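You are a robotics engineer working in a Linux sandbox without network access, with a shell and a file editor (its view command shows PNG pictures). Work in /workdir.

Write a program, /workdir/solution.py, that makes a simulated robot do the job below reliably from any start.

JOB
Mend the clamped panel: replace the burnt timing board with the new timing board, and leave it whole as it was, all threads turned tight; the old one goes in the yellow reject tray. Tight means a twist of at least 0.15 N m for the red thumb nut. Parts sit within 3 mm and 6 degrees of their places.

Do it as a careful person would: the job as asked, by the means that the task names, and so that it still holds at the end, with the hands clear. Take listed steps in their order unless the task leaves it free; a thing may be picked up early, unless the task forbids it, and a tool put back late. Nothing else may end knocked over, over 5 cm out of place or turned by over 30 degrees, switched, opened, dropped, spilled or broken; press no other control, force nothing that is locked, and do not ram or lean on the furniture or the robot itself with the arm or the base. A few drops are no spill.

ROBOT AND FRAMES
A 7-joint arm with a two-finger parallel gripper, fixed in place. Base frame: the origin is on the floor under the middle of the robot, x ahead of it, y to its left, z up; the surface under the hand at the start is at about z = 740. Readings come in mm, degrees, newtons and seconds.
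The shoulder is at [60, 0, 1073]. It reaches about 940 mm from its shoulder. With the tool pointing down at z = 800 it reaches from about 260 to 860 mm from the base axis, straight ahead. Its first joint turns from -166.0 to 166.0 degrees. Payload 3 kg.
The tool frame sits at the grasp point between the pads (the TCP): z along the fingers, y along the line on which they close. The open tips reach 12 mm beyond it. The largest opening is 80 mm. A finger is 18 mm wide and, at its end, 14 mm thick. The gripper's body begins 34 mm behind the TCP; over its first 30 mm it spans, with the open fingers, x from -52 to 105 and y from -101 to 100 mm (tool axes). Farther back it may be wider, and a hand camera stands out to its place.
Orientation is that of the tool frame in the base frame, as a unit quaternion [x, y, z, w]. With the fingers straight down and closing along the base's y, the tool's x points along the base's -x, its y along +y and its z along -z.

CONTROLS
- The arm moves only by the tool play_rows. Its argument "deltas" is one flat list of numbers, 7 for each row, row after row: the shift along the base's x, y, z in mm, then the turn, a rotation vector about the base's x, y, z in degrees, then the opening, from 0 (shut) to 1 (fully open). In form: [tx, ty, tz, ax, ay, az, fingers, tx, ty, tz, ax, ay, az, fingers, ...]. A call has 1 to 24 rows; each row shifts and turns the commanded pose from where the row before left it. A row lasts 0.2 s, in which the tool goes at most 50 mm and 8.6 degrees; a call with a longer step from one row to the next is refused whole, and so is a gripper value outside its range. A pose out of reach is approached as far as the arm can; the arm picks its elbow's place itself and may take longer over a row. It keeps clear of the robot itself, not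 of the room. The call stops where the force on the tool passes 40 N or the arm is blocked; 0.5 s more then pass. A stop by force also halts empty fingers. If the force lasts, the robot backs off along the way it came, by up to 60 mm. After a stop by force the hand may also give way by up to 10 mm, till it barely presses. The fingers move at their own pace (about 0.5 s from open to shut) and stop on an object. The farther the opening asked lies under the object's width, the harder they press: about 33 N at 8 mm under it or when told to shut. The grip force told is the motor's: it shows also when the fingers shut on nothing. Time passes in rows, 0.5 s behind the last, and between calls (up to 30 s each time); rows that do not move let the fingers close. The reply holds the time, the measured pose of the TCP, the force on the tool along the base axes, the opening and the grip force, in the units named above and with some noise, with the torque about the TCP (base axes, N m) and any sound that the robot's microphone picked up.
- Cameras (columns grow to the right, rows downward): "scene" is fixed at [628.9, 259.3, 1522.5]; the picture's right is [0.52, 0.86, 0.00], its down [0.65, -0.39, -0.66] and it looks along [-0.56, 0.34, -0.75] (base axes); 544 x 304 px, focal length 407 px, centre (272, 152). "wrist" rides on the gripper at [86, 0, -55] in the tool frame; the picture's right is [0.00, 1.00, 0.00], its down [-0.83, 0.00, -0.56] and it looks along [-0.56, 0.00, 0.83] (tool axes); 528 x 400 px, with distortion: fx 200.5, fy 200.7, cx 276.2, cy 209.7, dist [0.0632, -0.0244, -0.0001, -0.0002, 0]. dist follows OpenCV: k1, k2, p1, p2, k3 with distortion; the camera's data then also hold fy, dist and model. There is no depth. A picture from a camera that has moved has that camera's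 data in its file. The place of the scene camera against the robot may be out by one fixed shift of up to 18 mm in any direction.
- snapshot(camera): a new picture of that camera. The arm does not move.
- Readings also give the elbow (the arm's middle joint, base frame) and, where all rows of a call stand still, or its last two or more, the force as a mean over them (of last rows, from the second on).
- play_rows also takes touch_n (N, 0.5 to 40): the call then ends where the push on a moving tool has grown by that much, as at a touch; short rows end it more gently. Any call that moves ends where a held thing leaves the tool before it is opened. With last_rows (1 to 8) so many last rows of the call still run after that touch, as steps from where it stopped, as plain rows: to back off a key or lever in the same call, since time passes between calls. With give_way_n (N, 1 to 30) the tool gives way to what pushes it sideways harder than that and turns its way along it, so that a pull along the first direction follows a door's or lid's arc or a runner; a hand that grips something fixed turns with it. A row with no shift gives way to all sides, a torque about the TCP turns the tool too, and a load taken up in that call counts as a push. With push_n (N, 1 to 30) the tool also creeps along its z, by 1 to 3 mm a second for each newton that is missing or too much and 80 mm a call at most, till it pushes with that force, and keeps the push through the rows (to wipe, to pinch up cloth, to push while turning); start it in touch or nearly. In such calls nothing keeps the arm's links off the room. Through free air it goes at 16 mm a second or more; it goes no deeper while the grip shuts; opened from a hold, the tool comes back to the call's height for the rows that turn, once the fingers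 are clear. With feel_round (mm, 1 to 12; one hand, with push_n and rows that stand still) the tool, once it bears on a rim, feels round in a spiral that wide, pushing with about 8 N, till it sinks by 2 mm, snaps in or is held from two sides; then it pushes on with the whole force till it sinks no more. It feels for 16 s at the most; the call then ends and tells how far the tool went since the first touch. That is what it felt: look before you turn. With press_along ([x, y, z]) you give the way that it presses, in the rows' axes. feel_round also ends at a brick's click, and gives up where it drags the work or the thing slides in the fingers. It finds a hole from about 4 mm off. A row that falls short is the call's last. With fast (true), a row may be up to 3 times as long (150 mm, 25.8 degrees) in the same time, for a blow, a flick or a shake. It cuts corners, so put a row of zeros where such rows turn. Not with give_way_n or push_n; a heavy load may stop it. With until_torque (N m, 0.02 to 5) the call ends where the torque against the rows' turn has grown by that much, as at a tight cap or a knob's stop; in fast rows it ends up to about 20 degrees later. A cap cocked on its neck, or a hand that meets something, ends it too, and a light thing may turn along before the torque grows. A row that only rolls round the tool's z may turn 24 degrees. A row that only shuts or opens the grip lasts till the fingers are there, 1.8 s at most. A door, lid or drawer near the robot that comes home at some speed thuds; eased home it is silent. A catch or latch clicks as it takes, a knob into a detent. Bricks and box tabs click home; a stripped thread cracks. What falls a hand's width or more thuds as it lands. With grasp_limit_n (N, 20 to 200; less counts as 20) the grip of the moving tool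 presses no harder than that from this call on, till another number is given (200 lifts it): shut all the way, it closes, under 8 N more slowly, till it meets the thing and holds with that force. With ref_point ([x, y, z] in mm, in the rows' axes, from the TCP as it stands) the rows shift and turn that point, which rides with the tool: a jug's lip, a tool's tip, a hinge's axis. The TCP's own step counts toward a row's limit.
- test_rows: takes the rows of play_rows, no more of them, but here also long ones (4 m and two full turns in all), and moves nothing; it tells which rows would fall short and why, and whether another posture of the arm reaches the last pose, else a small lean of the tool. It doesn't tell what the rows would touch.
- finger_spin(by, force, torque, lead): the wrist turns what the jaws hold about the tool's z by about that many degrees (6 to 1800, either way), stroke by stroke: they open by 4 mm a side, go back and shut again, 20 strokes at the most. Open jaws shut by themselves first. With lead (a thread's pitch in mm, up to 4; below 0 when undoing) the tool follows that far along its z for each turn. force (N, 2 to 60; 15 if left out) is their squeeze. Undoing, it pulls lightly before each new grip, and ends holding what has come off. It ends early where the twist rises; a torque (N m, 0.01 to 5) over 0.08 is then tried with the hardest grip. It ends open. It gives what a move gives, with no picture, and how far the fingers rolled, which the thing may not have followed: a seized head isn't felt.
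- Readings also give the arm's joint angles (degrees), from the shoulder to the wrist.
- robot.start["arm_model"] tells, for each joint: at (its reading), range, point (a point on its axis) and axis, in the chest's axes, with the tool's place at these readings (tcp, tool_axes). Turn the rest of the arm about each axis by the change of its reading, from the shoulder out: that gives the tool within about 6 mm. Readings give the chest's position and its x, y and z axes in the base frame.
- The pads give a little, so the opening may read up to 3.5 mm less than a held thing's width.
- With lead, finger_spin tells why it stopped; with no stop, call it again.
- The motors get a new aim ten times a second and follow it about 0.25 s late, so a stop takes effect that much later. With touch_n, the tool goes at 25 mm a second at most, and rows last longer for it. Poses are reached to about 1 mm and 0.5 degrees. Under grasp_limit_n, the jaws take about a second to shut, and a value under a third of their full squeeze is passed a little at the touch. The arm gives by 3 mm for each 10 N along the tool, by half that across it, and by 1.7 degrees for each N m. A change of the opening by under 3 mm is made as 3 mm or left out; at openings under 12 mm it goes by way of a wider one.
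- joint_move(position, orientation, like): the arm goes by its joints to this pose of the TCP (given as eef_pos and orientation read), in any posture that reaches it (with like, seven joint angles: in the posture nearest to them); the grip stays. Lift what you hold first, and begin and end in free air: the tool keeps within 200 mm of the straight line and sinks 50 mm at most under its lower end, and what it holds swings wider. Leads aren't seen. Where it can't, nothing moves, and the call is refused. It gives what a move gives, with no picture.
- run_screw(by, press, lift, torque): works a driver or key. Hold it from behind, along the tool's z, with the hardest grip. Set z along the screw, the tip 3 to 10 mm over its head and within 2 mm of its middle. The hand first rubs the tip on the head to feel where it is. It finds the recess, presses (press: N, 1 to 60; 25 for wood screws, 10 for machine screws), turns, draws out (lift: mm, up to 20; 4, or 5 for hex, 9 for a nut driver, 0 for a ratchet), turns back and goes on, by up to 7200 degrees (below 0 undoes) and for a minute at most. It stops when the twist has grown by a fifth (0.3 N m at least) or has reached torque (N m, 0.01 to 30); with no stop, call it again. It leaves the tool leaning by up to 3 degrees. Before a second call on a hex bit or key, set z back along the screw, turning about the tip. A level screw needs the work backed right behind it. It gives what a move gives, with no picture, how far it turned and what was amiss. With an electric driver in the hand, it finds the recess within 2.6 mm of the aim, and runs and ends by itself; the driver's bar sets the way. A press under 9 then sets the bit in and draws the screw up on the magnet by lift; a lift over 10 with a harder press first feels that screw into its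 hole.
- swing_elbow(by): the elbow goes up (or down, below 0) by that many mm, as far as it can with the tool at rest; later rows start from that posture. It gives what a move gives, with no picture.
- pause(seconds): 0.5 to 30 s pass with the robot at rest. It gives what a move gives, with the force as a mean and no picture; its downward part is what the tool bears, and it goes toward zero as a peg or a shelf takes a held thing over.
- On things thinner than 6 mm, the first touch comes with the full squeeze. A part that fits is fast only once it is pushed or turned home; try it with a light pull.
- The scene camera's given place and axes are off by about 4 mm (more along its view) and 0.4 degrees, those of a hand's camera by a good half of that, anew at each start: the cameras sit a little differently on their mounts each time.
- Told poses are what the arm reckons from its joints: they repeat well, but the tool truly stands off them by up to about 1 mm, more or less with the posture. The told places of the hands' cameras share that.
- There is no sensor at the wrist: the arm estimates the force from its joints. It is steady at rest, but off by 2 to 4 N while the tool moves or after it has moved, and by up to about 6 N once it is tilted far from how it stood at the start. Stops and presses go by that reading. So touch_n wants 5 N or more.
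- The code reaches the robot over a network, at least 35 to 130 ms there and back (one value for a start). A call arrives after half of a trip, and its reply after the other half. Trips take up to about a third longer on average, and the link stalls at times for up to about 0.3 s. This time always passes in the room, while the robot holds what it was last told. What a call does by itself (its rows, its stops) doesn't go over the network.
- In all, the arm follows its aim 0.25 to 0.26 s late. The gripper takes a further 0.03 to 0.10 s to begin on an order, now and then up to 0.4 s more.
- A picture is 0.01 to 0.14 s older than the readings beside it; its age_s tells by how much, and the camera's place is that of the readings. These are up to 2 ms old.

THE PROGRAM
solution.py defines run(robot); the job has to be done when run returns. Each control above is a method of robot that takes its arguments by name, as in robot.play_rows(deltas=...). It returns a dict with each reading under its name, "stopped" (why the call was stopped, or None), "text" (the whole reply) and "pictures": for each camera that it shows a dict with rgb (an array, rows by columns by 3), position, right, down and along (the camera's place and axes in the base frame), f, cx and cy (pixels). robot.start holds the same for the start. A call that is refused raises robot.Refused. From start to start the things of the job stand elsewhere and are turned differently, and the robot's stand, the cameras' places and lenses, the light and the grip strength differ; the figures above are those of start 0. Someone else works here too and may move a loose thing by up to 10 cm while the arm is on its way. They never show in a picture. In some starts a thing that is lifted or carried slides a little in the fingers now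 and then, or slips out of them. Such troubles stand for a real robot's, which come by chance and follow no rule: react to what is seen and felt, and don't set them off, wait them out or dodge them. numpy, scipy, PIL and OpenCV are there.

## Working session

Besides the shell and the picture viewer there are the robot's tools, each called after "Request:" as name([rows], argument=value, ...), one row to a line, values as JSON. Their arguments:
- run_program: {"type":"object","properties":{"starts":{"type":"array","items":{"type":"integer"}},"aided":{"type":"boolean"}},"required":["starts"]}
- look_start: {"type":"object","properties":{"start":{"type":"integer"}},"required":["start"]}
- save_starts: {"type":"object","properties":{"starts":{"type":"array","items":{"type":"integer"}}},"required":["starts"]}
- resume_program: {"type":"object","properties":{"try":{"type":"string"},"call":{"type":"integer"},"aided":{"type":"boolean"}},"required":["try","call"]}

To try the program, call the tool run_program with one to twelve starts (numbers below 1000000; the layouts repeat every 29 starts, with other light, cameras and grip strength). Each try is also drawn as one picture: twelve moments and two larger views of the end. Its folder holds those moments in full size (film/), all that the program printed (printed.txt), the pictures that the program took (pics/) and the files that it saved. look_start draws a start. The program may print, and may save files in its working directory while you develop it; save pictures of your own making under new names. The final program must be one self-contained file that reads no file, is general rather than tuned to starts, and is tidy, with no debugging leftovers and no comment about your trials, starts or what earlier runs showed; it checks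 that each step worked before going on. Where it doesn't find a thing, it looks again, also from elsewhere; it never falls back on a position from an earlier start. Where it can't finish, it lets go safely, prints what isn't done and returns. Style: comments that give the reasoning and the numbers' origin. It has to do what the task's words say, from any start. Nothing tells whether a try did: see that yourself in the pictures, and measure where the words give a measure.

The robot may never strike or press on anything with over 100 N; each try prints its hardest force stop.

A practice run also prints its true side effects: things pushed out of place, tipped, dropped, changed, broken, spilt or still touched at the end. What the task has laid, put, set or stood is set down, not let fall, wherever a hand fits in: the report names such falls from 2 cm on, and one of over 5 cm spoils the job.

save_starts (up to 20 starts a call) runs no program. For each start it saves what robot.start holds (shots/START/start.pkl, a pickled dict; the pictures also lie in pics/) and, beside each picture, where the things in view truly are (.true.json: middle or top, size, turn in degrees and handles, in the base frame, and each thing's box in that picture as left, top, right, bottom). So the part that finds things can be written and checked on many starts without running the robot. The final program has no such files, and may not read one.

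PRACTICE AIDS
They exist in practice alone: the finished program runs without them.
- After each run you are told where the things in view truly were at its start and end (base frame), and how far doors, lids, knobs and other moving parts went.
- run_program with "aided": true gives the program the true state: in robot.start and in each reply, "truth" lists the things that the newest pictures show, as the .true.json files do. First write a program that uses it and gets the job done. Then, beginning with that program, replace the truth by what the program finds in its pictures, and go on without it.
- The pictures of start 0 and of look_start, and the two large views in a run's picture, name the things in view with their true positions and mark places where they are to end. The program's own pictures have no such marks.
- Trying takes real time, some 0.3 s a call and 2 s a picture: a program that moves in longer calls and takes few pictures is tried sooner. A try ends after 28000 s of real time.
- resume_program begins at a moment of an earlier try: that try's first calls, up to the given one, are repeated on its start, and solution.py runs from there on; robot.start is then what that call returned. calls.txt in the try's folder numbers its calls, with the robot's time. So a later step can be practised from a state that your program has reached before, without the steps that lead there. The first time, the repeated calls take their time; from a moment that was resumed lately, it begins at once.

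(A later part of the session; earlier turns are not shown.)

Request:
run_program(starts=[6,13,10,7,1], aided=true)

```text
start 6: the program ran to its end; ended at 72 s after 92 calls; force stops 0; side effects: none; picture: runs/017_start6/film.png
truly, at the start (base frame, mm): new timing board middle [330.0, 550.0, 761.0], turned -6.0 degrees; shield cover middle [80.0, 691.0, 789.0], turned 0.0 degrees; red thumb nut middle [33.0, 713.0, 797.0], turned 0.0 degrees; red thumb nut middle [127.0, 713.0, 797.0], turned 0.0 degrees; yellow reject tray top [320.0, 733.0, 744.0], turned 180.0 degrees
truly, at the end (base frame, mm): new timing board middle [330.0, 550.0, 761.0], turned -6.0 degrees; shield cover middle [80.0, 691.0, 789.0], turned 0.0 degrees; red thumb nut middle [33.0, 713.0, 797.0], turned 0.0 degrees; red thumb nut middle [127.0, 713.0, 797.0], turned 0.0 degrees; yellow reject tray top [320.0, 733.0, 744.0], turned 180.0 degrees
[12] While trying to find the panel and the parts: the arm didn't get there.
[25] While trying to find the panel and the parts: the arm didn't get there.
[38] While trying to find the panel and the parts: the arm didn't get there.
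[51] While trying to find the panel and the parts: the arm didn't get there.
[64] While trying to find the panel and the parts: the arm didn't get there.
[77] While trying to find the panel and the parts: the arm didn't get there.
[90] While trying to find the panel and the parts: the arm didn't get there.
[92] Stopped: it went wrong seven times. Not done: find the panel and the parts; take off the right thumb nut; take off the left thumb nut; take off the shield cover; take off the right cable link; take off the left cable link; lay the burnt board in the reject tray; fit the new timing board; plug in the left cable link; plug in the right cable link; put the shield cover on; tighten the left thumb nut; tighten the right thumb nut.
end

start 13: the program ran to its end; ended at 75 s after 92 calls; force stops 0; side effects: none; picture: runs/017_start13/film.png
truly, at the start (base frame, mm): new timing board middle [214.0, 527.0, 761.0], turned 27.0 degrees; shield cover middle [30.0, 691.0, 789.0], turned 0.0 degrees; amber cable link middle [0.0, 673.0, 780.0], turned 0.0 degrees; amber cable link middle [60.0, 673.0, 780.0], turned 0.0 degrees; red thumb nut middle [-17.0, 713.0, 797.0], turned 0.0 degrees; red thumb nut middle [77.0, 713.0, 797.0], turned 0.0 degrees; yellow reject tray top [270.0, 733.0, 744.0], turned 180.0 degrees
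truly, at the end (base frame, mm): new timing board middle [214.0, 527.0, 761.0], turned 27.0 degrees; shield cover middle [30.0, 691.0, 789.0], turned 0.0 degrees; amber cable link middle [0.0, 673.0, 780.0], turned 0.0 degrees; amber cable link middle [60.0, 673.0, 780.0], turned 0.0 degrees; red thumb nut middle [-17.0, 713.0, 797.0], turned 0.0 degrees; red thumb nut middle [77.0, 713.0, 797.0], turned 0.0 degrees; yellow reject tray top [270.0, 733.0, 744.0], turned 180.0 degrees; clear lens middle [-188.0, 768.0, 755.0], turned 180.0 degrees; board rest middle [214.0, 527.0, 749.0], turned 27.0 degrees; clear lens middle [-232.0, 768.0, 755.0], turned 180.0 degrees; clear lens middle [-188.0, 813.0, 755.0], turned 180.0 degrees; clear lens middle [-276.0, 768.0, 755.0], turned 180.0 degrees; clear lens middle [-232.0, 813.0, 755.0], turned 180.0 degrees
[12] While trying to find the panel and the parts: the arm didn't get there.
[25] While trying to find the panel and the parts: the arm didn't get there.
[38] While trying to find the panel and the parts: the arm didn't get there.
[51] While trying to find the panel and the parts: the arm didn't get there.
[64] While trying to find the panel and the parts: the arm didn't get there.
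[77] While trying to find the panel and the parts: the arm didn't get there.
[90] While trying to find the panel and the parts: the arm didn't get there.
[92] Stopped: it went wrong seven times. Not done: find the panel and the parts; take off the right thumb nut; take off the left thumb nut; take off the shield cover; take off the right cable link; take off the left cable link; lay the burnt board in the reject tray; fit the new timing board; plug in the left cable link; plug in the right cable link; put the shield cover on; tighten the left thumb nut; tighten the right thumb nut.
end

start 10: the program ran to its end; ended at 1473 s after 1164 calls; force stops 0; side effects: none; picture: runs/017_start10/film.png
truly, at the start (base frame, mm): new timing board middle [339.0, 569.0, 761.0], turned -14.0 degrees; shield cover middle [130.0, 691.0, 789.0], turned 0.0 degrees; amber cable link middle [160.0, 673.0, 780.0], turned 0.0 degrees; red thumb nut middle [83.0, 713.0, 797.0], turned 0.0 degrees; red thumb nut middle [177.0, 713.0, 797.0], turned 0.0 degrees; yellow reject tray top [370.0, 733.0, 744.0], turned 180.0 degrees; board rest middle [339.0, 569.0, 749.0], turned -14.0 degrees; yellow reject tray middle [370.0, 733.0, 751.0], turned 0.0 degrees
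truly, at the end (base frame, mm): shield cover middle [131.0, 691.0, 788.0], turned 0.0 degrees; red thumb nut middle [83.0, 713.0, 802.0], turned 112.0 degrees; red thumb nut middle [151.0, 579.0, 747.0], turned -38.0 degrees; burnt timing board middle [367.0, 730.0, 747.0], turned 89.0 degrees; yellow reject tray top [370.0, 733.0, 744.0], turned 180.0 degrees; clear lens middle [-88.0, 768.0, 755.0], turned 180.0 degrees; clear lens middle [-88.0, 813.0, 755.0], turned 180.0 degrees; clear lens middle [-132.0, 768.0, 755.0], turned 180.0 degrees; push rivet middle [-88.0, 858.0, 751.0], turned 180.0 degrees; clear lens middle [-132.0, 813.0, 755.0], turned 180.0 degrees; corner guide middle [-88.0, 903.0, 760.0], turned 0.0 degrees; push rivet middle [-132.0, 858.0, 751.0], turned 180.0 degrees; pink parts mat middle [-132.0, 858.0, 745.0], turned 0.0 degrees; clear lens middle [-176.0, 768.0, 755.0], turned 180.0 degrees; clear lens middle [-176.0, 813.0, 755.0], turned 180.0 degrees; diffuser post middle [-132.0, 903.0, 760.0], turned 180.0 degrees
truly, parts that move: small brown carton left bottom flap turns from 90 (shut) to 0 (open) degrees: 0 at the start, 0 to 0 on the way, 0 at the end; small brown carton left wall turns from 90 (shut) to 0 (open) degrees: 2 at the start, 2 to 2 on the way, 2 at the end; small brown carton left top flap turns from 90 (shut) to 0 (open) degrees: 0 at the start, 0 to 0 on the way, 0 at the end; small brown carton front top flap turns from 90 (shut) to 0 (open) degrees: 0 at the start, 0 to 0 on the way, 0 at the end; small brown carton front bottom flap turns from 90 (shut) to 0 (open) degrees: 0 at the start, 0 to 0 on the way, 0 at the end
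[666] While trying to tighten the left thumb nut: the left thumb nut has slid in the fingers.
[749] While trying to tighten the left thumb nut: the left thumb nut has slid in the fingers.
[829] While trying to tighten the left thumb nut: the left thumb nut has slid in the fingers.
[912] While trying to tighten the left thumb nut: the left thumb nut has slid in the fingers.
[993] While trying to tighten the left thumb nut: the left thumb nut has slid in the fingers.
[1076] While trying to tighten the left thumb nut: the left thumb nut has slid in the fingers.
[1160] While trying to tighten the left thumb nut: the left thumb nut has slid in the fingers.
[1164] Stopped: it went wrong seven times. Not done: tighten the left thumb nut; tighten the right thumb nut.
end

start 7: the program ran to its end; ended at 1278 s after 981 calls; force stops 0; side effects: none; picture: runs/017_start7/film.png
truly, at the start (base frame, mm): new timing board middle [271.0, 522.0, 761.0], turned 31.0 degrees; shield cover middle [30.0, 641.0, 789.0], turned 0.0 degrees; red thumb nut middle [-17.0, 663.0, 797.0], turned 0.0 degrees; red thumb nut middle [77.0, 663.0, 797.0], turned 0.0 degrees; yellow reject tray top [270.0, 683.0, 744.0], turned 180.0 degrees; board rest middle [271.0, 522.0, 749.0], turned 31.0 degrees
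truly, at the end (base frame, mm): shield cover middle [31.0, 641.0, 789.0], turned 0.0 degrees; red thumb nut middle [-17.0, 663.0, 797.0], turned 68.0 degrees; red thumb nut middle [77.0, 663.0, 797.0], turned 91.0 degrees; burnt timing board middle [269.0, 683.0, 747.0], turned 88.0 degrees; yellow reject tray top [270.0, 683.0, 744.0], turned 180.0 degrees; timing board leaflet middle [173.0, 889.0, 873.0], turned -1.0 degrees; yellow reject tray middle [270.0, 683.0, 751.0], turned 0.0 degrees; board rest middle [271.0, 522.0, 749.0], turned 31.0 degrees; clear lens middle [-188.0, 718.0, 755.0], turned 180.0 degrees; clear lens middle [-188.0, 763.0, 755.0], turned 180.0 degrees; push rivet middle [-188.0, 808.0, 751.0], turned 180.0 degrees; clear lens middle [-232.0, 718.0, 755.0], turned 180.0 degrees; corner guide middle [-188.0, 853.0, 760.0], turned 0.0 degrees; clear lens middle [-232.0, 763.0, 755.0], turned 180.0 degrees; push rivet middle [-232.0, 808.0, 751.0], turned 180.0 degrees; pink parts mat middle [-232.0, 808.0, 745.0], turned 0.0 degrees
truly, parts that move: small brown carton left top flap turns from 90 (shut) to 0 (open) degrees: 0 at the start, 0 to 0 on the way, 0 at the end; small brown carton left bottom flap turns from 90 (shut) to 0 (open) degrees: 0 at the start, 0 to 0 on the way, 0 at the end; small brown carton left wall turns from 90 (shut) to 0 (open) degrees: 2 at the start, 2 to 2 on the way, 2 at the end; small brown carton front bottom flap turns from 90 (shut) to 0 (open) degrees: 0 at the start, 0 to 0 on the way, 0 at the end; small brown carton front top flap turns from 90 (shut) to 0 (open) degrees: 0 at the start, 0 to 0 on the way, 0 at the end
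[335] While trying to plug in the left cable link: the left cable link has slid in the fingers.
[833] While trying to tighten the right thumb nut: the right thumb nut has slid in the fingers.
end

start 1: the program ran to its end; ended at 1492 s after 1107 calls; force stops 0; side effects: none; picture: runs/017_start1/film.png
truly, at the start (base frame, mm): new timing board middle [563.0, 180.0, 761.0], turned -70.0 degrees; shield cover middle [439.0, 468.0, 789.0], turned -45.0 degrees; amber cable link middle [405.0, 476.0, 780.0], turned -45.0 degrees; amber cable link middle [448.0, 433.0, 780.0], turned -45.0 degrees; red thumb nut middle [421.0, 516.0, 797.0], turned -45.0 degrees; red thumb nut middle [488.0, 450.0, 797.0], turned -45.0 degrees; yellow reject tray top [639.0, 327.0, 744.0], turned 135.0 degrees; board rest middle [563.0, 180.0, 749.0], turned -70.0 degrees; yellow reject tray middle [639.0, 327.0, 751.0], turned -45.0 degrees
truly, at the end (base frame, mm): shield cover middle [439.0, 468.0, 789.0], turned -45.0 degrees; amber cable link middle [405.0, 476.0, 780.0], turned -45.0 degrees; amber cable link middle [448.0, 433.0, 780.0], turned -45.0 degrees; red thumb nut middle [421.0, 516.0, 797.0], turned 46.0 degrees; red thumb nut middle [488.0, 450.0, 797.0], turned 25.0 degrees; burnt timing board middle [636.0, 326.0, 747.0], turned 43.0 degrees; yellow reject tray top [639.0, 327.0, 744.0], turned 135.0 degrees; timing board leaflet middle [697.0, 566.0, 873.0], turned -46.0 degrees; yellow reject tray middle [639.0, 327.0, 751.0], turned -45.0 degrees; clear lens middle [339.0, 676.0, 755.0], turned 135.0 degrees; clear lens middle [371.0, 708.0, 755.0], turned 135.0 degrees; board rest middle [563.0, 180.0, 749.0], turned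 -70.0 degrees; push rivet middle [403.0, 740.0, 751.0], turned 135.0 degrees; clear lens middle [308.0, 707.0, 755.0], turned 135.0 degrees; corner guide middle [435.0, 771.0, 760.0], turned -45.0 degrees; clear lens middle [340.0, 739.0, 755.0], turned 135.0 degrees
truly, parts that move: small brown carton left bottom flap turns from 90 (shut) to 0 (open) degrees: 0 at the start, 0 to 0 on the way, 0 at the end; small brown carton left wall turns from 90 (shut) to 0 (open) degrees: 2 at the start, 2 to 2 on the way, 2 at the end; small brown carton left top flap turns from 90 (shut) to 0 (open) degrees: 0 at the start, 0 to 0 on the way, 0 at the end; small brown carton front bottom flap turns from 90 (shut) to 0 (open) degrees: 0 at the start, 0 to 0 on the way, 0 at the end; small brown carton front top flap turns from 90 (shut) to 0 (open) degrees: 0 at the start, 0 to 0 on the way, 0 at the end
[590] While trying to tighten the left thumb nut: it slipped out of the fingers.
[729] While trying to tighten the right thumb nut: the right thumb nut has slid in the fingers.
[812] While trying to tighten the right thumb nut: the right thumb nut has slid in the fingers.
[902] While trying to tighten the right thumb nut: the right thumb nut has slid in the fingers.
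[978] While trying to tighten the right thumb nut: the right thumb nut has slid in the fingers.
end
```

```bash
cd /workdir; ls; wc -l src/*.py dev/log.py; cat dev/lg; cat dev/mk.sh; ls runs | tail -30
```

```text
dev
old
pics
runs
shots
solution.py
src
start0
  301 src/a_core.py
  133 src/b_parts.py
  146 src/c_arm.py
  447 src/d_cell.py
  316 src/e_job.py
   95 dev/log.py
 1438 total
#!/bin/bash
# lg try [from-regex]
if [ -n "$2" ]; then sed -n "/$2/,\$p" /workdir/runs/$1/log.txt; else cat /workdir/runs/$1/log.txt; fi | grep -v "      fit" | sed 's/  */ /g; s/stopped in row//; s/the commanded pose.*\[\]//; s/\[ /[/g' | cut -c1-${W:-170}
#!/bin/bash
# mk.sh [trydir upto]  -> dev build ; mk.sh final -> clean build
cd /workdir
if [ "$1" = final ]; then cat src/*.py > solution.py; else
cat src/*.py dev/log.py > solution.py
[ -n "$1" ] && echo "REPLAY=('/workdir/runs/$1',$2)" >> solution.py
fi
python -m pyflakes solution.py 2>/dev/null | grep -v redefinition; python -c "import ast;ast.parse(open('/workdir/solution.py').read())"
002_start1
003_start0
004_start0
005_start0
006_start0
007_start0
008_start0
009_start0
010_start0
011_start0
012_start0
013_start0
014_start0
015_start0
015_start1
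015_start2
015_start3
016_start10
016_start13
016_start14
016_start18
016_start4
016_start5
016_start6
016_start9
017_start1
017_start10
017_start13
017_start6
017_start7
```

```bash
cd /workdir; cat src/a_core.py src/b_parts.py
```

```text
import copy
import itertools
from dataclasses import dataclass, field
from functools import partial

import cv2
import numpy as np
from scipy.ndimage import map_coordinates
from scipy.spatial.transform import Rotation

# ---------------------------------------------------------------- poses

def pose(x=0.0, y=0.0, z=0.0, yaw=0.0):
    """A level frame as a 4 x 4 matrix."""
    frame = np.eye(4)
    frame[:3, :3] = Rotation.from_euler("z", yaw, degrees=True).as_matrix()
    frame[:3, 3] = x, y, z
    return frame


DOWN = np.diag([1.0, -1.0, -1.0, 1.0])  # turns a level frame into a tool that points down


def moved(frame, step):
    """The frame shifted by step[:3] and turned about its origin by step[3:] (base axes)."""
    new = frame.copy()
    new[:3, :3] = Rotation.from_rotvec(step[3:], degrees=True).as_matrix() @ frame[:3, :3]
    new[:3, 3] += step[:3]
    return new


def lifted(frame, height):
    return moved(frame, [0, 0, height, 0, 0, 0])


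def between(start, end):
    """The step that moved() needs to get from one frame to the other."""
    turn = Rotation.from_matrix(end[:3, :3] @ start[:3, :3].T).as_rotvec(degrees=True)
    return np.r_[end[:3, 3] - start[:3, 3], turn]


def place(frame, points):
    return np.asarray(points, float) @ frame[:3, :3].T + frame[:3, 3]


def inverse(frame):
    return np.linalg.inv(frame)


def yaw_of(frame):
    return np.degrees(np.arctan2(frame[1, 0], frame[0, 0]))


def tilt_of(frame):
    return np.degrees(np.arccos(np.clip(abs(frame[2, 2]), 0, 1)))


def wrap(angle, period=360.0):
    return (angle + period / 2) % period - period / 2


def grid(half_x, half_y, cell):
    """Points of the xy plane round the origin, with rows along y and columns along x."""
    x, y = np.meshgrid(*(np.arange(-half, half + cell / 2, cell) for half in (half_x, half_y)))
    return np.stack([x, y, 0 * x], -1)


# ---------------------------------------------------------------- pictures

# Weights of red, green and blue that make a part stand out from what lies round it.
TINTS = {
    "orange": (1, 0, -1), "not orange": (-1, 0, 1), "red": (1, -1, 0), "blue": (-1, 0, 1),
    "green": (-1, 1, 0), "cream": (1, 0, 0), "dark": (-0.4, -0.4, -0.2), "grey": (0.4, 0.4, 0.2),
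}


def camera_of(picture):
    frame = np.eye(4)
    frame[:3] = np.column_stack([picture[key] for key in ("right", "down", "along", "position")])
    return frame


class View:
    """One picture with its camera's told frame. `mount` is that frame's error in its own axes."""

    def __init__(self, picture, told, mount=np.zeros(6), tool=None, opening=0.0):
        self.rgb = np.asarray(picture["rgb"], np.float32)
        self.told = told
        self.camera = self.told @ moved(np.eye(4), mount)
        self.focal = np.array([picture["f"], picture.get("fy", picture["f"])], float)
        self.centre = np.array([picture["cx"], picture["cy"]], float)
        self.dist = np.array(picture.get("dist", np.zeros(5)), float)
        self.tool = tool
        self.tints = {}
        self.clear = np.ones(self.rgb.shape[:2], np.uint8)
        if tool is not None:
            self._mask_hand(opening)

    def _mask_hand(self, opening):
        """Blanks the gripper's body and the fingers, which slant outward from the pads."""
        self.clear[int(0.94 * len(self.clear)):] = 0
        for side in (1, -1):
            for piece in (((10.5, 2, 13), (-8, 2, 14)), ((-2, 8, 16), (-34, 16, 29))):
                self.blank(place(self.tool, [(x, side * (opening / 2 + y), z) for z, *ys in piece
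                                             for y in ys for x in (-9.5, 9.5)]))

    def blank(self, points):
        """Takes what lies behind a body with these corners out of the picture."""
        pixels = self.project(points).clip(-2000, 2000).round().astype(np.int32)
        cv2.fillConvexPoly(self.clear, cv2.convexHull(pixels), 0)

    def project(self, points, camera=None):
        local = place(inverse(self.camera if camera is None else camera), points)
        xy = local[..., :2] / np.maximum(local[..., 2:], 1e-6)
        x, y = xy[..., 0], xy[..., 1]
        # The lens formula folds back beyond the picture's corners (r * r = 3), so it is held there.
        r2 = np.minimum(x * x + y * y, 3.0)
        k1, k2, p1, p2, k3 = self.dist
        xy = xy * (1 + r2 * (k1 + r2 * (k2 + r2 * k3)) + 2 * (p1 * y + p2 * x).clip(-0.1, 0.1))[..., None]
        return (xy + r2[..., None] * [p2, p1]) * self.focal + self.centre

    def on_level(self, pixels, z):
        """Where the sight lines of these pixels meet the height z (those that do)."""
        lens = np.array([[self.focal[0], 0, self.centre[0]], [0, self.focal[1], self.centre[1]], [0, 0, 1]])
        if not len(pixels):
            return np.zeros((0, 3))
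        flat = cv2.undistortPoints(np.array(pixels, float)[:, None], lens, self.dist)[:, 0]
        rays = np.column_stack([flat, np.ones(len(flat))]) @ self.camera[:3, :3].T
        rays = rays[rays[:, 2] < -0.05]
        return self.camera[:3, 3] + rays * (z - self.camera[2, 3]) / rays[:, 2:]

    def shows(self, pixels):
        """Which of these pixels lie in the picture and aren't hidden by the hand."""
        height, width = self.clear.shape
        u, v = np.moveaxis(np.round(pixels).clip(-1, 10000).astype(int), -1, 0)
        inside = (u >= 0) & (u < width) & (v >= 0) & (v < height)
        return inside & (self.clear[v.clip(0, height - 1), u.clip(0, width - 1)] > 0)

    def tint(self, name):
        if name not in self.tints:
            self.tints[name] = cv2.GaussianBlur(self.rgb @ np.float32(TINTS[name]), (0, 0), 0.7)
        return self.tints[name]

    def from_above(self, frame, half_x, half_y, cell):
        """The frame's xy plane as a map (rows along y, columns along x), and where it is seen."""
        pixels = self.project(place(frame, grid(half_x, half_y, cell))).clip(-9, 9999)
        rgb = cv2.remap(self.rgb, pixels.astype(np.float32), None, cv2.INTER_LINEAR)
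        return rgb, self.shows(pixels)


# ---------------------------------------------------------------- outlines and their fit

EDGE_NOISE = 0.7  # pixels; more than one edge point's scatter, since neighbours err alike
GOOD_FIT = 0.5    # share of an outline that has to be met; shade and other parts hide some of it


class Outline:
    """Points along an edge of a part, across which a tint falls outward.

    `wall` is the depth of a wall of the same colour under the edge: where that wall faces
    the camera, the visible border is its foot. None leaves those points out.
    """

    def __init__(self, points, normals, tint, wall=0.0, weight=1.0):
        self.points, self.normals = np.array(points, float), np.array(normals, float)
        self.tint, self.wall, self.weight = tint, wall, weight


def ring(x, y, z, radius, tint, count=16, **options):
    angles = np.arange(count) * 2 * np.pi / count
    normals = np.column_stack([np.cos(angles), np.sin(angles), 0 * angles])
    return Outline(np.array([x, y, z]) + radius * normals, normals, tint, **options)


def box(x, y, z, length, width, tint, counts=(8, 8), sides=("+x", "-x", "+y", "-y"), **options):
    points, normals = [], []
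    for side in sides:
        axis, sign = "xy".index(side[1]), float(side[0] + "1")
        size = np.array([length, width, 0.0])
        normal, along = sign * np.eye(3)[axis], np.eye(3)[1 - axis]
        for share in (np.arange(counts[1 - axis]) + 1) / (counts[1 - axis] + 1) - 0.5:
            points.append(np.array([x, y, z]) + size * (normal / 2 + share * along))
            normals.append(normal)
    return Outline(points, normals, tint, **options)


def find_edges(view, outlines, frame, reach):
    """Looks for each outline point's edge within `reach` pixels across it.

    Gives the points (part axes), the picture's directions across the edge, the edge's place
    along these, its weight, and the number of points that should have been seen.
    """
    found, expected = [], 0
    offsets = np.arange(-np.ceil(reach) - 1, np.ceil(reach) + 1.1, 0.5)
    eye = place(inverse(frame), view.camera[:3, 3])
    for outline in outlines:
        points, normals = outline.points.copy(), outline.normals
        facing = np.sum((eye - points) * normals, 1) > 0
        if outline.wall:
            points[facing, 2] -= outline.wall
        pixels = view.project(place(frame, points))
        along = view.project(place(frame, points + 0.2 * np.cross(normals, [0, 0, 1]))) - pixels
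        along /= np.linalg.norm(along, axis=1, keepdims=True) + 1e-9
        across = along[:, ::-1] * [1, -1]
        outward = view.project(place(frame, points + 0.2 * normals)) - pixels
        across *= np.sign(np.sum(across * outward, 1))[:, None]
        seen = view.shows(pixels) & view.shows(pixels + 2 * across) & view.shows(pixels - 2 * across)
        if outline.wall is None:
            seen &= ~facing
        line = pixels[:, None] + offsets[:, None] * across[:, None]
        profile = np.mean([map_coordinates(view.tint(outline.tint), (line + s * along[:, None]).T[::-1],
                                           order=1, mode="nearest").T for s in (-0.7, 0.7)], 0)
        fall = profile[:, :-2] - profile[:, 2:]
        if outline.tint == "grey":  # bare metal is lighter or darker than its ground, by the light
            fall = abs(fall)
        # Of two like edges the nearer one counts.
        best = np.argmax((fall * (1 - 0.5 * (offsets[1:-1] / offsets[-1]) ** 2))[:, 1:-1], 1) + 1
        before, peak, after = (fall[np.arange(len(best)), best + i] for i in (-1, 0, 1))
        shift = offsets[best + 1] + 0.25 * (after - before) / np.maximum(2 * peak - before - after, 1e-6)
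        good = seen & (peak > 3.5) & (peak >= np.maximum(before, after))  # 3.5 levels is over the grain
        weight = outline.weight * np.clip(peak / 10, 0, 1)
        rows = np.column_stack([points, across, np.sum(pixels * across, 1) + shift, weight])
        found.append(rows[good])
        expected += seen.sum()
    found = np.vstack(found)
    return found[:, :3], found[:, 3:5], found[:, 5], found[:, 6], expected


def fit(views, outlines, frame, slack, reaches=(7, 4, 2.5), mount_slack=None):
    """Moves a frame till its outlines lie on the pictures' edges.

    `slack` tells how far the frame may be off (three shifts in mm, three turns in degrees).
    With `mount_slack` the camera's mount is fitted too. Gives the frame, the share of the
    outline that was met within a pixel, and the mount.
    """
    slack = np.r_[slack, mount_slack] if mount_slack is not None else np.array(slack, float)
    change, share = np.zeros(len(slack)), 0.0

    def misses(change):
        trial = moved(frame, change[:6])
        cameras = [v.told @ moved(np.eye(4), change[6:]) if len(change) > 6 else None for v in views]
        return np.concatenate([np.sum(view.project(place(trial, points), camera) * across, 1) - edge
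                               for view, camera, (points, across, edge, _, _)
                               in zip(views, cameras, edges)])

    for reach in reaches:
        edges = [find_edges(view, outlines, moved(frame, change[:6]), reach) for view in views]
        weights = np.concatenate([edge[3] for edge in edges])
        if len(weights) < 12:
            return frame, 0.0, change[6:]
        for _ in range(5):  # Gauss-Newton; edges far off the rest count for little
            miss = misses(change)
            slopes = np.column_stack([(misses(change + 0.01 * unit) - miss) / 0.01
                                      for unit in np.eye(len(change))])
            weighted = slopes.T * weights / (1 + (miss / (reach / 4)) ** 2) / EDGE_NOISE ** 2
            change = change - np.linalg.solve(weighted @ slopes + np.diag(slack ** -2),
                                              weighted @ miss + change * slack ** -2)
        if len(change) > 6:
            for view in views:
                view.camera = view.told @ moved(np.eye(4), change[6:])
        share = np.sum(abs(misses(change)) < 1.0) / sum(edge[4] for edge in edges)
    return moved(frame, change[:6]), share, change[6:]


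# Hue range (degrees) and least saturation of each colour, wide enough for shade and colour cast.
COLOURS = {"red": (-18, 13, 0.42), "orange": (15, 43, 0.55), "yellow": (43, 66, 0.55),
           "green": (125, 180, 0.35), "blue": (203, 240, 0.62)}


def coloured(rgb, colour):
    """Where a picture has that colour. Black is what is under half as bright as its surroundings."""
    hue, saturation, value = cv2.split(cv2.cvtColor(cv2.GaussianBlur(rgb, (0, 0), 0.7), cv2.COLOR_RGB2HSV))
    if colour == "black":
        return value < 0.5 * cv2.morphologyEx(value, cv2.MORPH_CLOSE, np.ones((45, 45), np.uint8))
    low, high, least = COLOURS[colour]
    return ((hue - low) % 360 < high - low) & (saturation > least) & (value > 18)


def patches(view, frame, colour, length, width, radius, count):
    """Where a frame's plane shows a rectangle of that colour and size best: frames along its length."""
    cell = 1.0 if length < 60 else 2.0
    rgb, seen = view.from_above(frame, radius, radius, cell)
    # What is hidden speaks a little against a patch, both inside it and round it.
    inside = np.where(seen, coloured(rgb, colour), 0.3).astype(np.float32)
    outside = np.where(seen, inside, 0.15).astype(np.float32)
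    half = int((np.hypot(length, width) / 2 + 9) / cell)
    y, x = np.mgrid[-half:half + 1, -half:half + 1] * cell
    scores, angles = [], np.arange(0, 180, 6 if length > 60 else 12)
    for angle in np.radians(angles):
        beyond = np.maximum(abs(x * np.cos(angle) + y * np.sin(angle)) - length / 2,
                            abs(y * np.cos(angle) - x * np.sin(angle)) - width / 2)
        core, rim = np.float32(beyond < 0), np.float32((beyond > 0) & (beyond < 6))
        scores.append(cv2.filter2D(inside, -1, core / core.sum(), borderType=cv2.BORDER_CONSTANT)
                      - cv2.filter2D(outside, -1, rim / rim.sum(), borderType=cv2.BORDER_REPLICATE))
    best, which = np.max(scores, 0), np.argmax(scores, 0)
    found = []
    while len(found) < count and best.max() > 0.28:
        row, column = np.unravel_index(np.argmax(best), best.shape)
        found.append(frame @ pose(column * cell - radius, row * cell - radius, 0, angles[which[row, column]]))
        cv2.circle(best, (int(column), int(row)), int(0.8 * width / cell), 0, -1)
    return found


# ---------------------------------------------------------------- the panel and its parts
# Sizes are in mm and were measured on the parts. The panel's frame lies on the bench under the
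# middle between the two studs, with x along them and y toward the back. A part's frame lies at
# its foot. A block is (x, y, length, width, top): the room that something takes up.

SIDES = (1, -1)
STUD_X, STUD_TIP = 47.0, 61.0
CLAMPS = [(124.0 * side, y) for side in SIDES for y in (-86.0, 66.0)]
CLAMP_TOP, STRIP_TOP, PANEL_TOP = 22.6, 32.5, 20.0
FRONT, RIGHT = -90.0, 0.0  # directions in the panel's frame

PANEL_OUTLINES = (
    [box(x, y, CLAMP_TOP, 27.3, 27.3, "orange", (5, 5), wall=None) for x, y in CLAMPS]
    + [ring(x, y, CLAMP_TOP + 1.2, 4.0, "not orange", 12) for x, y in CLAMPS]
    + [box(84 * side, -54.8, STRIP_TOP, 32.4, 16, "green", (5, 2), ("+y", "+x" if side > 0 else "-x"))
       for side in SIDES])
PANEL_COLOURS = {"green": [(0, -55, 200, 16, STRIP_TOP)],
                 "orange": [(x, y, 28, 28, 24) for x, y in CLAMPS]}
PANEL_BLOCKS = ([(0, -10, 268, 172, PANEL_TOP)] + PANEL_COLOURS["green"] + PANEL_COLOURS["orange"]
                + [block for side in SIDES for block in (
                    (30 * side, -52, 32, 9, 36.5),        # the strip's sockets
                    (30 * side, -27, 6, 6, 31.5),         # posts under the board
                    (STUD_X * side, 0, 12, 12, 31.5),
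                    (STUD_X * side, 0, 5, 5, STUD_TIP))])


def corners(block, foot=0.0):
    x, y, length, width, top = block
    return [(x + i * length / 2, y + j * width / 2, z) for i in SIDES for j in SIDES for z in (foot, top)]


def net(xs, ys, zs, spacing):
    """Points through a box, at most `spacing` apart."""
    axes = [np.linspace(low, high, int(np.ceil(abs(high - low) / spacing)) + 1) for low, high in (xs, ys, zs)]
    return np.stack(np.meshgrid(*axes), -1).reshape(-1, 3)


class Grasp:
    """Where the tool takes a part (part's frame), how far it opens, and the width it then reads.

    The fingertips reach 12 mm under the tool's point. A grasp `by_touch` sets them down on the part.
    """

    def __init__(self, x, y, z, yaw, opening, width, by_touch=False):
        self.tool, self.opening, self.width = pose(x, y, z, yaw) @ DOWN, opening, width
        self.by_touch = by_touch


@dataclass(eq=False)
class Part:
    """A loose thing: how it looks, how it is taken, where it belongs, and where it was last seen."""

    name: str
    outlines: list
    patch: tuple                  # its colour, and that patch's middle, length, width and direction
    blocks: list
    grasps: list                  # the best first
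    period: int = 360             # the turn after which it is the same again; 0 for a round part
    home: np.ndarray = None       # its frame in the panel's
    facing: float = FRONT         # the side on which the hand's camera is best kept
    parking: tuple = (0, -170)    # about where it can wait, in the panel's frame
    frame: np.ndarray = None
    astray: bool = False          # it has fallen, and `frame` is only a guess
    failed: list = field(default_factory=list)  # the tool's poses in which it couldn't be taken

    @property
    def top(self):
        return max(block[4] for block in self.blocks)

    @property
    def small(self):
        return self.patch[2] < 40

    def points(self):
        """A net of points over its underside, in its own frame."""
        x, y, length, width, _ = self.blocks[0]
        return net((x - length / 2, x + length / 2), (y - width / 2, y + width / 2), (0, 0), 8)

    def corners(self):
        return [corner for block in self.blocks for corner in corners(block)]

    def apart(self, one, other):
        """How far its corners move, at the most, from one frame to the other."""
        if not self.period:
            axis = [(0, 0, 0), (0, 0, self.top)]
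            return np.linalg.norm(place(one, axis) - place(other, axis), axis=1).max()
        return min(np.linalg.norm(place(one @ pose(yaw=turn), self.corners()) - place(other, self.corners()),
                                  axis=1).max() for turn in range(0, 360, self.period))


def thumb_nut(name, side, parking):
    """A red disc on a narrower boss. The fingertips end level with the disc's lower edge."""
    outlines = [ring(0, 0, 14, 12.5, "red", 32, wall=9.5), ring(0, 0, 14, 2.55, "dark", 10)]
    return Part(name, outlines, ("red", (0, 0, 10), 29, 25, 0), [(0, 0, 24, 24, 14)],
                [Grasp(0, 0, 15.5, 0, 34, 24.3)], 0, pose(STUD_X * side, 0, 50), FRONT, parking)


def cable_link(name, side):
    """An amber plate on two plugs. It is taken by the plugs' backs, else by the plate's other edges."""
    return Part(name, [box(0, 0, 9, 26.2, 30.9, "orange", (10, 10))],
                ("orange", (0, 0, 9), 31, 26, 90), [(0, 0, 26, 31, 9)],
                [Grasp(0, 0, 15.5, RIGHT, 39, 30.1), Grasp(0, 0, 15.5, FRONT, 34, 25.2)],
                180, pose(30 * side, -39.8, 35), RIGHT, (70, -160))


def shield_cover():
    """It is taken by its black heat sink, whose finned back gives no clean edge."""
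    outlines = ([box(0, -12, 32, 30, 40, "dark", (6, 6), ("+x", "-x", "-y"), wall=15),
                 box(0, -22, 17, 127.5, 85.5, "grey", (10, 7), weight=0.5)]
                + [ring(STUD_X * side, 0, 17, 2.8, "dark", 10) for side in SIDES])
    return Part("shield cover", outlines, ("black", (0, -12, 24), 46, 32, 90),
                [(0, -22, 128, 86, 17), (0, -12, 30, 40, 32)], [Grasp(0, -12, 31, FRONT, 42, 29.7)],
                360, pose(0, 0, 33), FRONT, (-75, -150))


def timing_board(name, colour, facing):
    """It is taken across its edges where it lies high, and by a socket's ends where it lies flat."""
    outlines = ([box(0, -10, 1.6, 112, 50, colour, (14, 8))]
                + [ring(STUD_X * side, 0, 1.6, 6.1, "cream", 16) for side in SIDES]
                + [box(30 * side, -27.8, 5, 27, 8.2, "cream", (5, 1), ("+y", "-y")) for side in SIDES])
    blocks = [(0, -10, 112, 50, 1.6)] + [(30 * side, -28, 31, 9, 5) for side in SIDES]
    grasps = ([Grasp(0, -10, 8.5, RIGHT, 62, 48.8)]
              + [Grasp(-30 * side, -28, 14.1, FRONT, 38, 30.8, by_touch=True) for side in SIDES])
    return Part(name, outlines, (colour, (0, -10, 1.6), 112, 50, 0), blocks, grasps,
                360, pose(0, 0, 31.5), facing)


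def reject_tray():
    walls = [wall for side in SIDES for wall in ((55 * side, 0, 5, 160, 22), (0, 77.5 * side, 115, 5, 22))]
    return Part("reject tray", [box(0, 0, 22, 115, 160, "orange", (12, 16), wall=None)],
                ("yellow", (0, 0, 16), 160, 115, 90), [(0, 0, 115, 160, 4)] + walls, [], 180)
```

```bash
cd /workdir; cat src/c_arm.py; cat dev/log.py
```

```text
# ---------------------------------------------------------------- the arm

class GiveUp(Exception):
    """A step can't be finished."""


class Mishap(Exception):
    """A part has got away or isn't where it was seen: the step starts again."""


FINGER_TIP = 12.0  # mm beyond the tool's point
TOUCH = 7.0        # N; the force reading wanders by up to 4 N in a move
STILL = np.zeros(6)
WRIST_HEIGHT, WRIST_REACH = 210.0, 795.0  # mm over the tool, and from the shoulder (stretched: 807)
NEAREST = 300.0    # mm from the base axis; the told limit is 260


def hand_points(opening):
    """A net over the hand's underside (tool frame): pads, slanting fingers and body."""
    pad = net((-9, 9), (0, 14), (FINGER_TIP, FINGER_TIP), 3)
    slant = [(x, y, z) for x in (-9, 0, 9) for y, z in ((16, -4), (20, -12), (24, -20), (29, -30))]
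    finger = np.vstack([pad, slant]) + [0, opening / 2, 0]
    return np.vstack([finger, finger * [1, -1, 1], net((-52, 105), (-101, 101), (-34, -34), 9)])


class Arm:
    """Moves the tool, and keeps track of the pose that it was last told (`aim`)."""

    def __init__(self, robot):
        self.robot = robot
        model = robot.start["arm_model"]
        self.roll_range = model["range"][6]
        self.shoulder = np.add(robot.start["chest position"], model["point"][1])
        self.held_width = None  # set while a part is held, so that a slip is noticed
        self.sounds = ""
        self._read(robot.start)
        self.aim, self.opening = self.tool, self.width

    def _read(self, reply):
        self.reply = reply
        self.tool = pose(*reply["eef_pos"])
        self.tool[:3, :3] = Rotation.from_quat(reply["orientation"]).as_matrix()
        self.width = reply["grip_width"]
        self.sounds += "".join(line for line in reply["text"].split("\n") if line.startswith("heard"))

    def raise_elbow(self):
        """Left to itself, the elbow swings down sideways till the arm meets the robot's body."""
        self._read(self.robot.swing_elbow(by=400))
        self.aim = self.tool

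    def play(self, steps, openings=None, **options):
        """Plays one call's rows and tells whether it was stopped or fell short."""
        # The robot rounds each row to a tenth; rounding the running sum keeps that from adding up.
        steps = np.diff(np.round(np.cumsum([STILL] + list(steps), 0), 1), axis=0)
        openings = [self.opening] * len(steps) if openings is None else openings
        rows = np.column_stack([steps, np.clip(np.array(openings) / 80, 0, 1)])
        self._read(self.robot.play_rows(deltas=rows.ravel().tolist(), **options))
        self.opening = openings[-1]
        for step in steps:
            self.aim = moved(self.aim, step)
        stopped = (bool(self.reply["stopped"]) or "out of reach" in self.reply["text"]
                   or abs(between(self.tool, self.aim)).max() > 10)
        if stopped:
            self.aim = self.tool
        if self.held_width is not None and self.width < 0.5 * self.held_width:
            raise Mishap("it slipped out of the fingers")
        return stopped

    def follow(self, frames, pace=45.0, **options):
        """Goes through the frames (`pace` mm a row), resting at each None; tells whether it was stopped."""
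        steps, last = [], self.aim
        for frame in frames:
            if frame is None:
                steps += [STILL] if steps else []
                continue
            step = between(last, frame)
            if abs(step).max() > 0.05:
                count = int(np.ceil(max(np.linalg.norm(step[:3]) / pace, np.linalg.norm(step[3:]) / 8.3)))
                steps, last = steps + [step / count] * count, frame
        return any(self.play(steps[i:i + 24], **options) for i in range(0, len(steps), 24))

    def settle(self, target):
        """Goes the last bit to a pose in free air. The tool moves in steps of 1 mm and 0.5 degrees along
        its own axes, so half a step is left alone, and only part of more is taken out at a time."""
        if all(self.follow([target], 5, touch_n=TOUCH + 2) for _ in range(3)):
            return
        axes = target[:3, :3]
        for _ in range(4):
            error = between(self.tool, target).reshape(2, 3) @ axes
            error = np.where(abs(error) > [[0.6], [0.35]], 0.65 * error, 0)
            if not error.any() or self.play([(error @ axes.T).ravel()]):
                break
        self.aim = target

    def shift(self, z, pace=20.0, **options):
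        return self.follow([lifted(self.aim, z)], pace, **options)

    def feel(self, target, beyond=0.0, pace=3.0, way=(0, 0, -1)):
        """Goes along `way` till it touches, at most `beyond` past the target. Tells how far short
        of the target it is. A stray force reading can end a move, so an early touch is tried twice."""
        def short(frame):
            return (target[:3, 3] - frame[:3, 3]) @ way

        for _ in range(4):
            before = short(self.tool)
            end = moved(self.aim, np.r_[np.array(way) * (short(self.aim) + beyond), 0, 0, 0])
            touched = self.follow([end], pace, touch_n=TOUCH)
            if not touched or min(before - short(self.tool), short(self.tool)) < 1.5:
                break
        return short(self.tool)

    def fingers(self, opening):
        self.held_width = None
        self.play([STILL], [opening])

    def within_reach(self, tool):
        """That pose, brought nearer to the shoulder or farther from the base as far as is needed."""
        rise = tool[2, 3] + WRIST_HEIGHT - self.shoulder[2]
        outward = tool[:2, 3] - self.shoulder[:2]
        farthest = np.sqrt(WRIST_REACH ** 2 - rise ** 2)
        xy = self.shoulder[:2] + outward * min(1, farthest / np.linalg.norm(outward))
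        return moved(tool, np.r_[xy * max(1, NEAREST / np.linalg.norm(xy)) - tool[:2, 3], 0, 0, 0, 0])

    def turn_to(self, target):
        """The turn about the vertical to that pose that leaves the last joint nearest the middle of
        its range, and the room then left to that joint. The joint also takes up the arm's swing."""
        swing = wrap(np.degrees(np.arctan2(target[1, 3], target[0, 3])
                                - np.arctan2(self.aim[1, 3], self.aim[0, 3])))
        turn = wrap(yaw_of(target) - yaw_of(self.aim))
        off_middle = self.reply["joint angles"][6] + swing - turn - np.mean(self.roll_range)
        return turn + off_middle - wrap(off_middle), np.ptp(self.roll_range) / 2 - abs(wrap(off_middle))

    def strain(self, tool):
        """How awkward a pose is: mm beyond the reach, and degrees within 20 of the last joint's end."""
        return (np.linalg.norm(between(tool, self.within_reach(tool))[:2])
                + max(0, 20 - self.turn_to(tool)[1]))

    def way_to(self, target, spacing):
        """Frames along the straight line to a pose."""
        turn, _ = self.turn_to(target)
        step = between(moved(self.aim, [0, 0, 0, 0, 0, turn]), target)
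        count = int(np.ceil(max(np.linalg.norm(step[:2]) / spacing, abs(turn) / 8, 1)))
        return [moved(moved(self.aim, [0, 0, 0, 0, 0, turn * share]), step * share)
                for share in np.linspace(0, 1, count + 1)]


# ================= development layer =================
import pickle, json, traceback, os
np.set_printoptions(precision=2,suppress=True,linewidth=200)
_L=[]; _REC=[]; _VIEWS={}
def L(*a): _L.append(f"[{len(_REC)} {max([r[2].get('time',0) for r in _REC[-3:]] or [0]):.0f}s] "+' '.join(str(x) for x in a))
def _f(F): return np.r_[F[:3,3],yaw_of(F),tilt_of(F)]
class _Rec:
    def __init__(s,robot,replay=None,upto=0):
        s.r=robot; s.old=[]; s.dir=replay
        if replay:
            d=pickle.load(open(replay+'/rec.pkl','rb')); s.old=d['rec'][:upto]; s.start=d['start']
        else: s.start=robot.start
        s.Refused=robot.Refused
    def __getattr__(s,name):
        def call(**k):
            n=len(_REC)
            if n<len(s.old):
                nm,_,r=s.old[n]
                assert nm==name,(n,nm,name)
                r=dict(r); 
                if r.get('pictures'):
                    r['pictures']={c:dict(p,rgb=cv2.imdecode(p['png'],1)) for c,p in r['pictures'].items()}
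            else: r=getattr(s.r,name)(**k)
            q=dict(r); q['pictures']={c:dict({a:b for a,b in p.items() if a!='rgb'},png=p['png'] if 'png' in p else cv2.imencode('.png',np.ascontiguousarray(p['rgb']))[1]) for c,p in (r.get('pictures') or {}).items()}
            _REC.append((name,k,q))
            if name=='play_rows':
                h=[x for x in r['text'].split('\n') if x.startswith('heard')]
                o={a:b for a,b in k.items() if a!='deltas'}
                if (r['stopped'] and not ('as much as was asked' in r['stopped'] and k.get('touch_n')==TOUCH)) or h or 'out of reach' in r['text']: L('   .',o,'p',r['eef_pos'],'F',r['ft_force'],'Tz',r['wrist_torque'][2],'w',r['grip_width'],(r['stopped'] or '')[:70],h,'OUT OF REACH' if 'out of reach' in r['text'] else '')
            return r
        return call
def _truth(part):
    key={'nut':'red thumb nut','link':'amber cable link','cover':'shield cover'}.get(part.name.split()[-1],part.name)
    for nm,k,r in _REC[::-1]:
        if nm=='snapshot':
            c=place(part.frame if part is not _CELL[0].held else _CELL[0].arm.tool@_CELL[0].in_hand,(part.blocks[0][0],part.blocks[0][1],part.top/2))
            T=[t for t in r.get('truth') or [] if key in t['name'] and 'centre' in t]
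            if not T: return ''
            t=min(T,key=lambda t:np.linalg.norm(c-t['centre'])); return f"| est-true {c-t['centre']} true yaw {t['yaw']} tilt {t.get('tilt')}"
_CELL=[None]
def _wrap(cls,name,after):
    f=getattr(cls,name)
    def g(self,*a,**k):
        r=f(self,*a,**k); after(self,r,*a,**k); return r
    setattr(cls,name,g)
_fit=fit
def fit(views,outlines,frame,slack,*a,**k):
    r=_fit(views,outlines,frame,slack,*a,**k); L('      fit',len(views),'n',len(outlines),outlines[0].tint,'d',between(frame,r[0]),'q %.2f'%r[1]); return r
def _look(s,v): _VIEWS[len(_REC)]=dict(mount=s.mount.copy(),told=v.told,tool=s.arm.tool,w=s.arm.width,panel=s.panel,parts={p.name:(p.frame if p is not s.held or s.in_hand is None else s.arm.tool@s.in_hand) for p in s.parts},held=s.held and s.held.name)
_wrap(Cell,'look',_look)
def _th(s):
    key={'nut':'red thumb nut','link':'amber cable link','cover':'shield cover'}.get(s.held.name.split()[-1],s.held.name)
    T=[t for t in _REC[-1][2].get('truth') or [] if key in t['name'] and 'centre' in t]
    if not T: return ''
    t=min(T,key=lambda t:np.linalg.norm(s.arm.tool[:3,3]-t['centre']))
    return f"TRUE in hand {place(inverse(s.arm.tool),t['centre']).round(1)} yaw {wrap(t['yaw']-yaw_of(s.arm.tool)):.0f} tilt {t.get('tilt')}"
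def _h(F): return np.r_[F[:3,3],wrap(yaw_of(F)),tilt_of(F)].round(1)
_wrap(Cell,'survey',lambda s,r,*a: L('survey panel',_f(s.panel),'mount',s.mount))
_wrap(Cell,'locate',lambda s,r,p: L('located',p.name,_f(inverse(s.panel)@p.frame),_truth(p)))
_wrap(Handler,'close_on',lambda s,r,p,g: L('holds',p.name,'g',p.grasps.index(g),'w',s.arm.width,'in',s.in_hand[:3,3].round(1),'sight',_h(s.sight),_th(s)))
_wrap(Handler,'check_hold',lambda s,r: L('hold check',s.held.name,'doubt %.1f'%r[1],'sight',_h(s.sight),_th(s)))
_wrap(Repair,'line_up',lambda s,r,*a: L('lined up; tool home',_f(r)))
_wrap(Arm,'feel',lambda s,r,*a: L('   feel short %.1f'%r,'p',s.tool[:3,3],'F',s.reply['ft_force']))
_wrap(Handler,'free_spots',lambda s,r,p: L('spots',p.name,[np.round((inverse(s.panel)@x)[:2,3]).tolist() for x in r]))
_print=print
def print(*a): L('>>>',*a); (_print(f'[{len(_REC)}]',*a) if not str(a[0]).startswith('Done') else None)
_wrap(Arm,'raise_elbow',lambda s,r: L('elbow',s.reply['joint angles'],s.reply['elbow'],s.reply['stopped']))
_wrap(Arm,'settle',lambda s,r,t: L('   settled',(between(s.tool,t).reshape(2,3)@t[:3,:3]).ravel().round(1),'j3',s.reply['joint angles'][2]))
_ins=Repair.insert
def _scan(s,home,height,spread,goes_in):
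    arm=s.arm; nm=s.held.name; out=[]
    tool=s.line_up(home,height); ax=tool[:3,:3]
    h={'nut':8,'link':7,'cover':31,'board':32}[nm.split()[-1]]
    for u in (0,1):
        for d in (-2.4,-1.6,-.8,0,.8,1.6,2.4):
            T=moved(tool,np.r_[ax[:,u]*d,0,0,0]); arm.settle(lifted(T,h)); e=(arm.tool[:3,3]-tool[:3,3])@ax
            short=arm.feel(lifted(T,max(0,h-12)),0 if h>12 else 2,2)+max(0,h-12)
            out.append('(%.1f %.1f):%.0f'%(e[0],e[1],short)); arm.shift(tool[2,3]+h-arm.aim[2,3],4)
        out.append('|')
    L('SCAN',nm,' '.join(out)); arm.shift(4)
    return _ins(s,home,height,spread,goes_in)
SCAN=False
Repair.insert=lambda *a: (_scan if SCAN else _ins)(*a)
REPLAY=None
def run(robot):
    rec=_Rec(robot,*REPLAY) if REPLAY else _Rec(robot)
    try:
        job=Repair(rec); _CELL[0]=job; job.carry_out(); _print('end')
    except Exception:
        L(traceback.format_exc()); _print(traceback.format_exc()[-900:])
    finally:
        open('log.txt','w').write('\n'.join(_L)+'\n')
        pickle.dump(dict(start=rec.start,rec=_REC,views=_VIEWS),open('rec.pkl','wb'))
```

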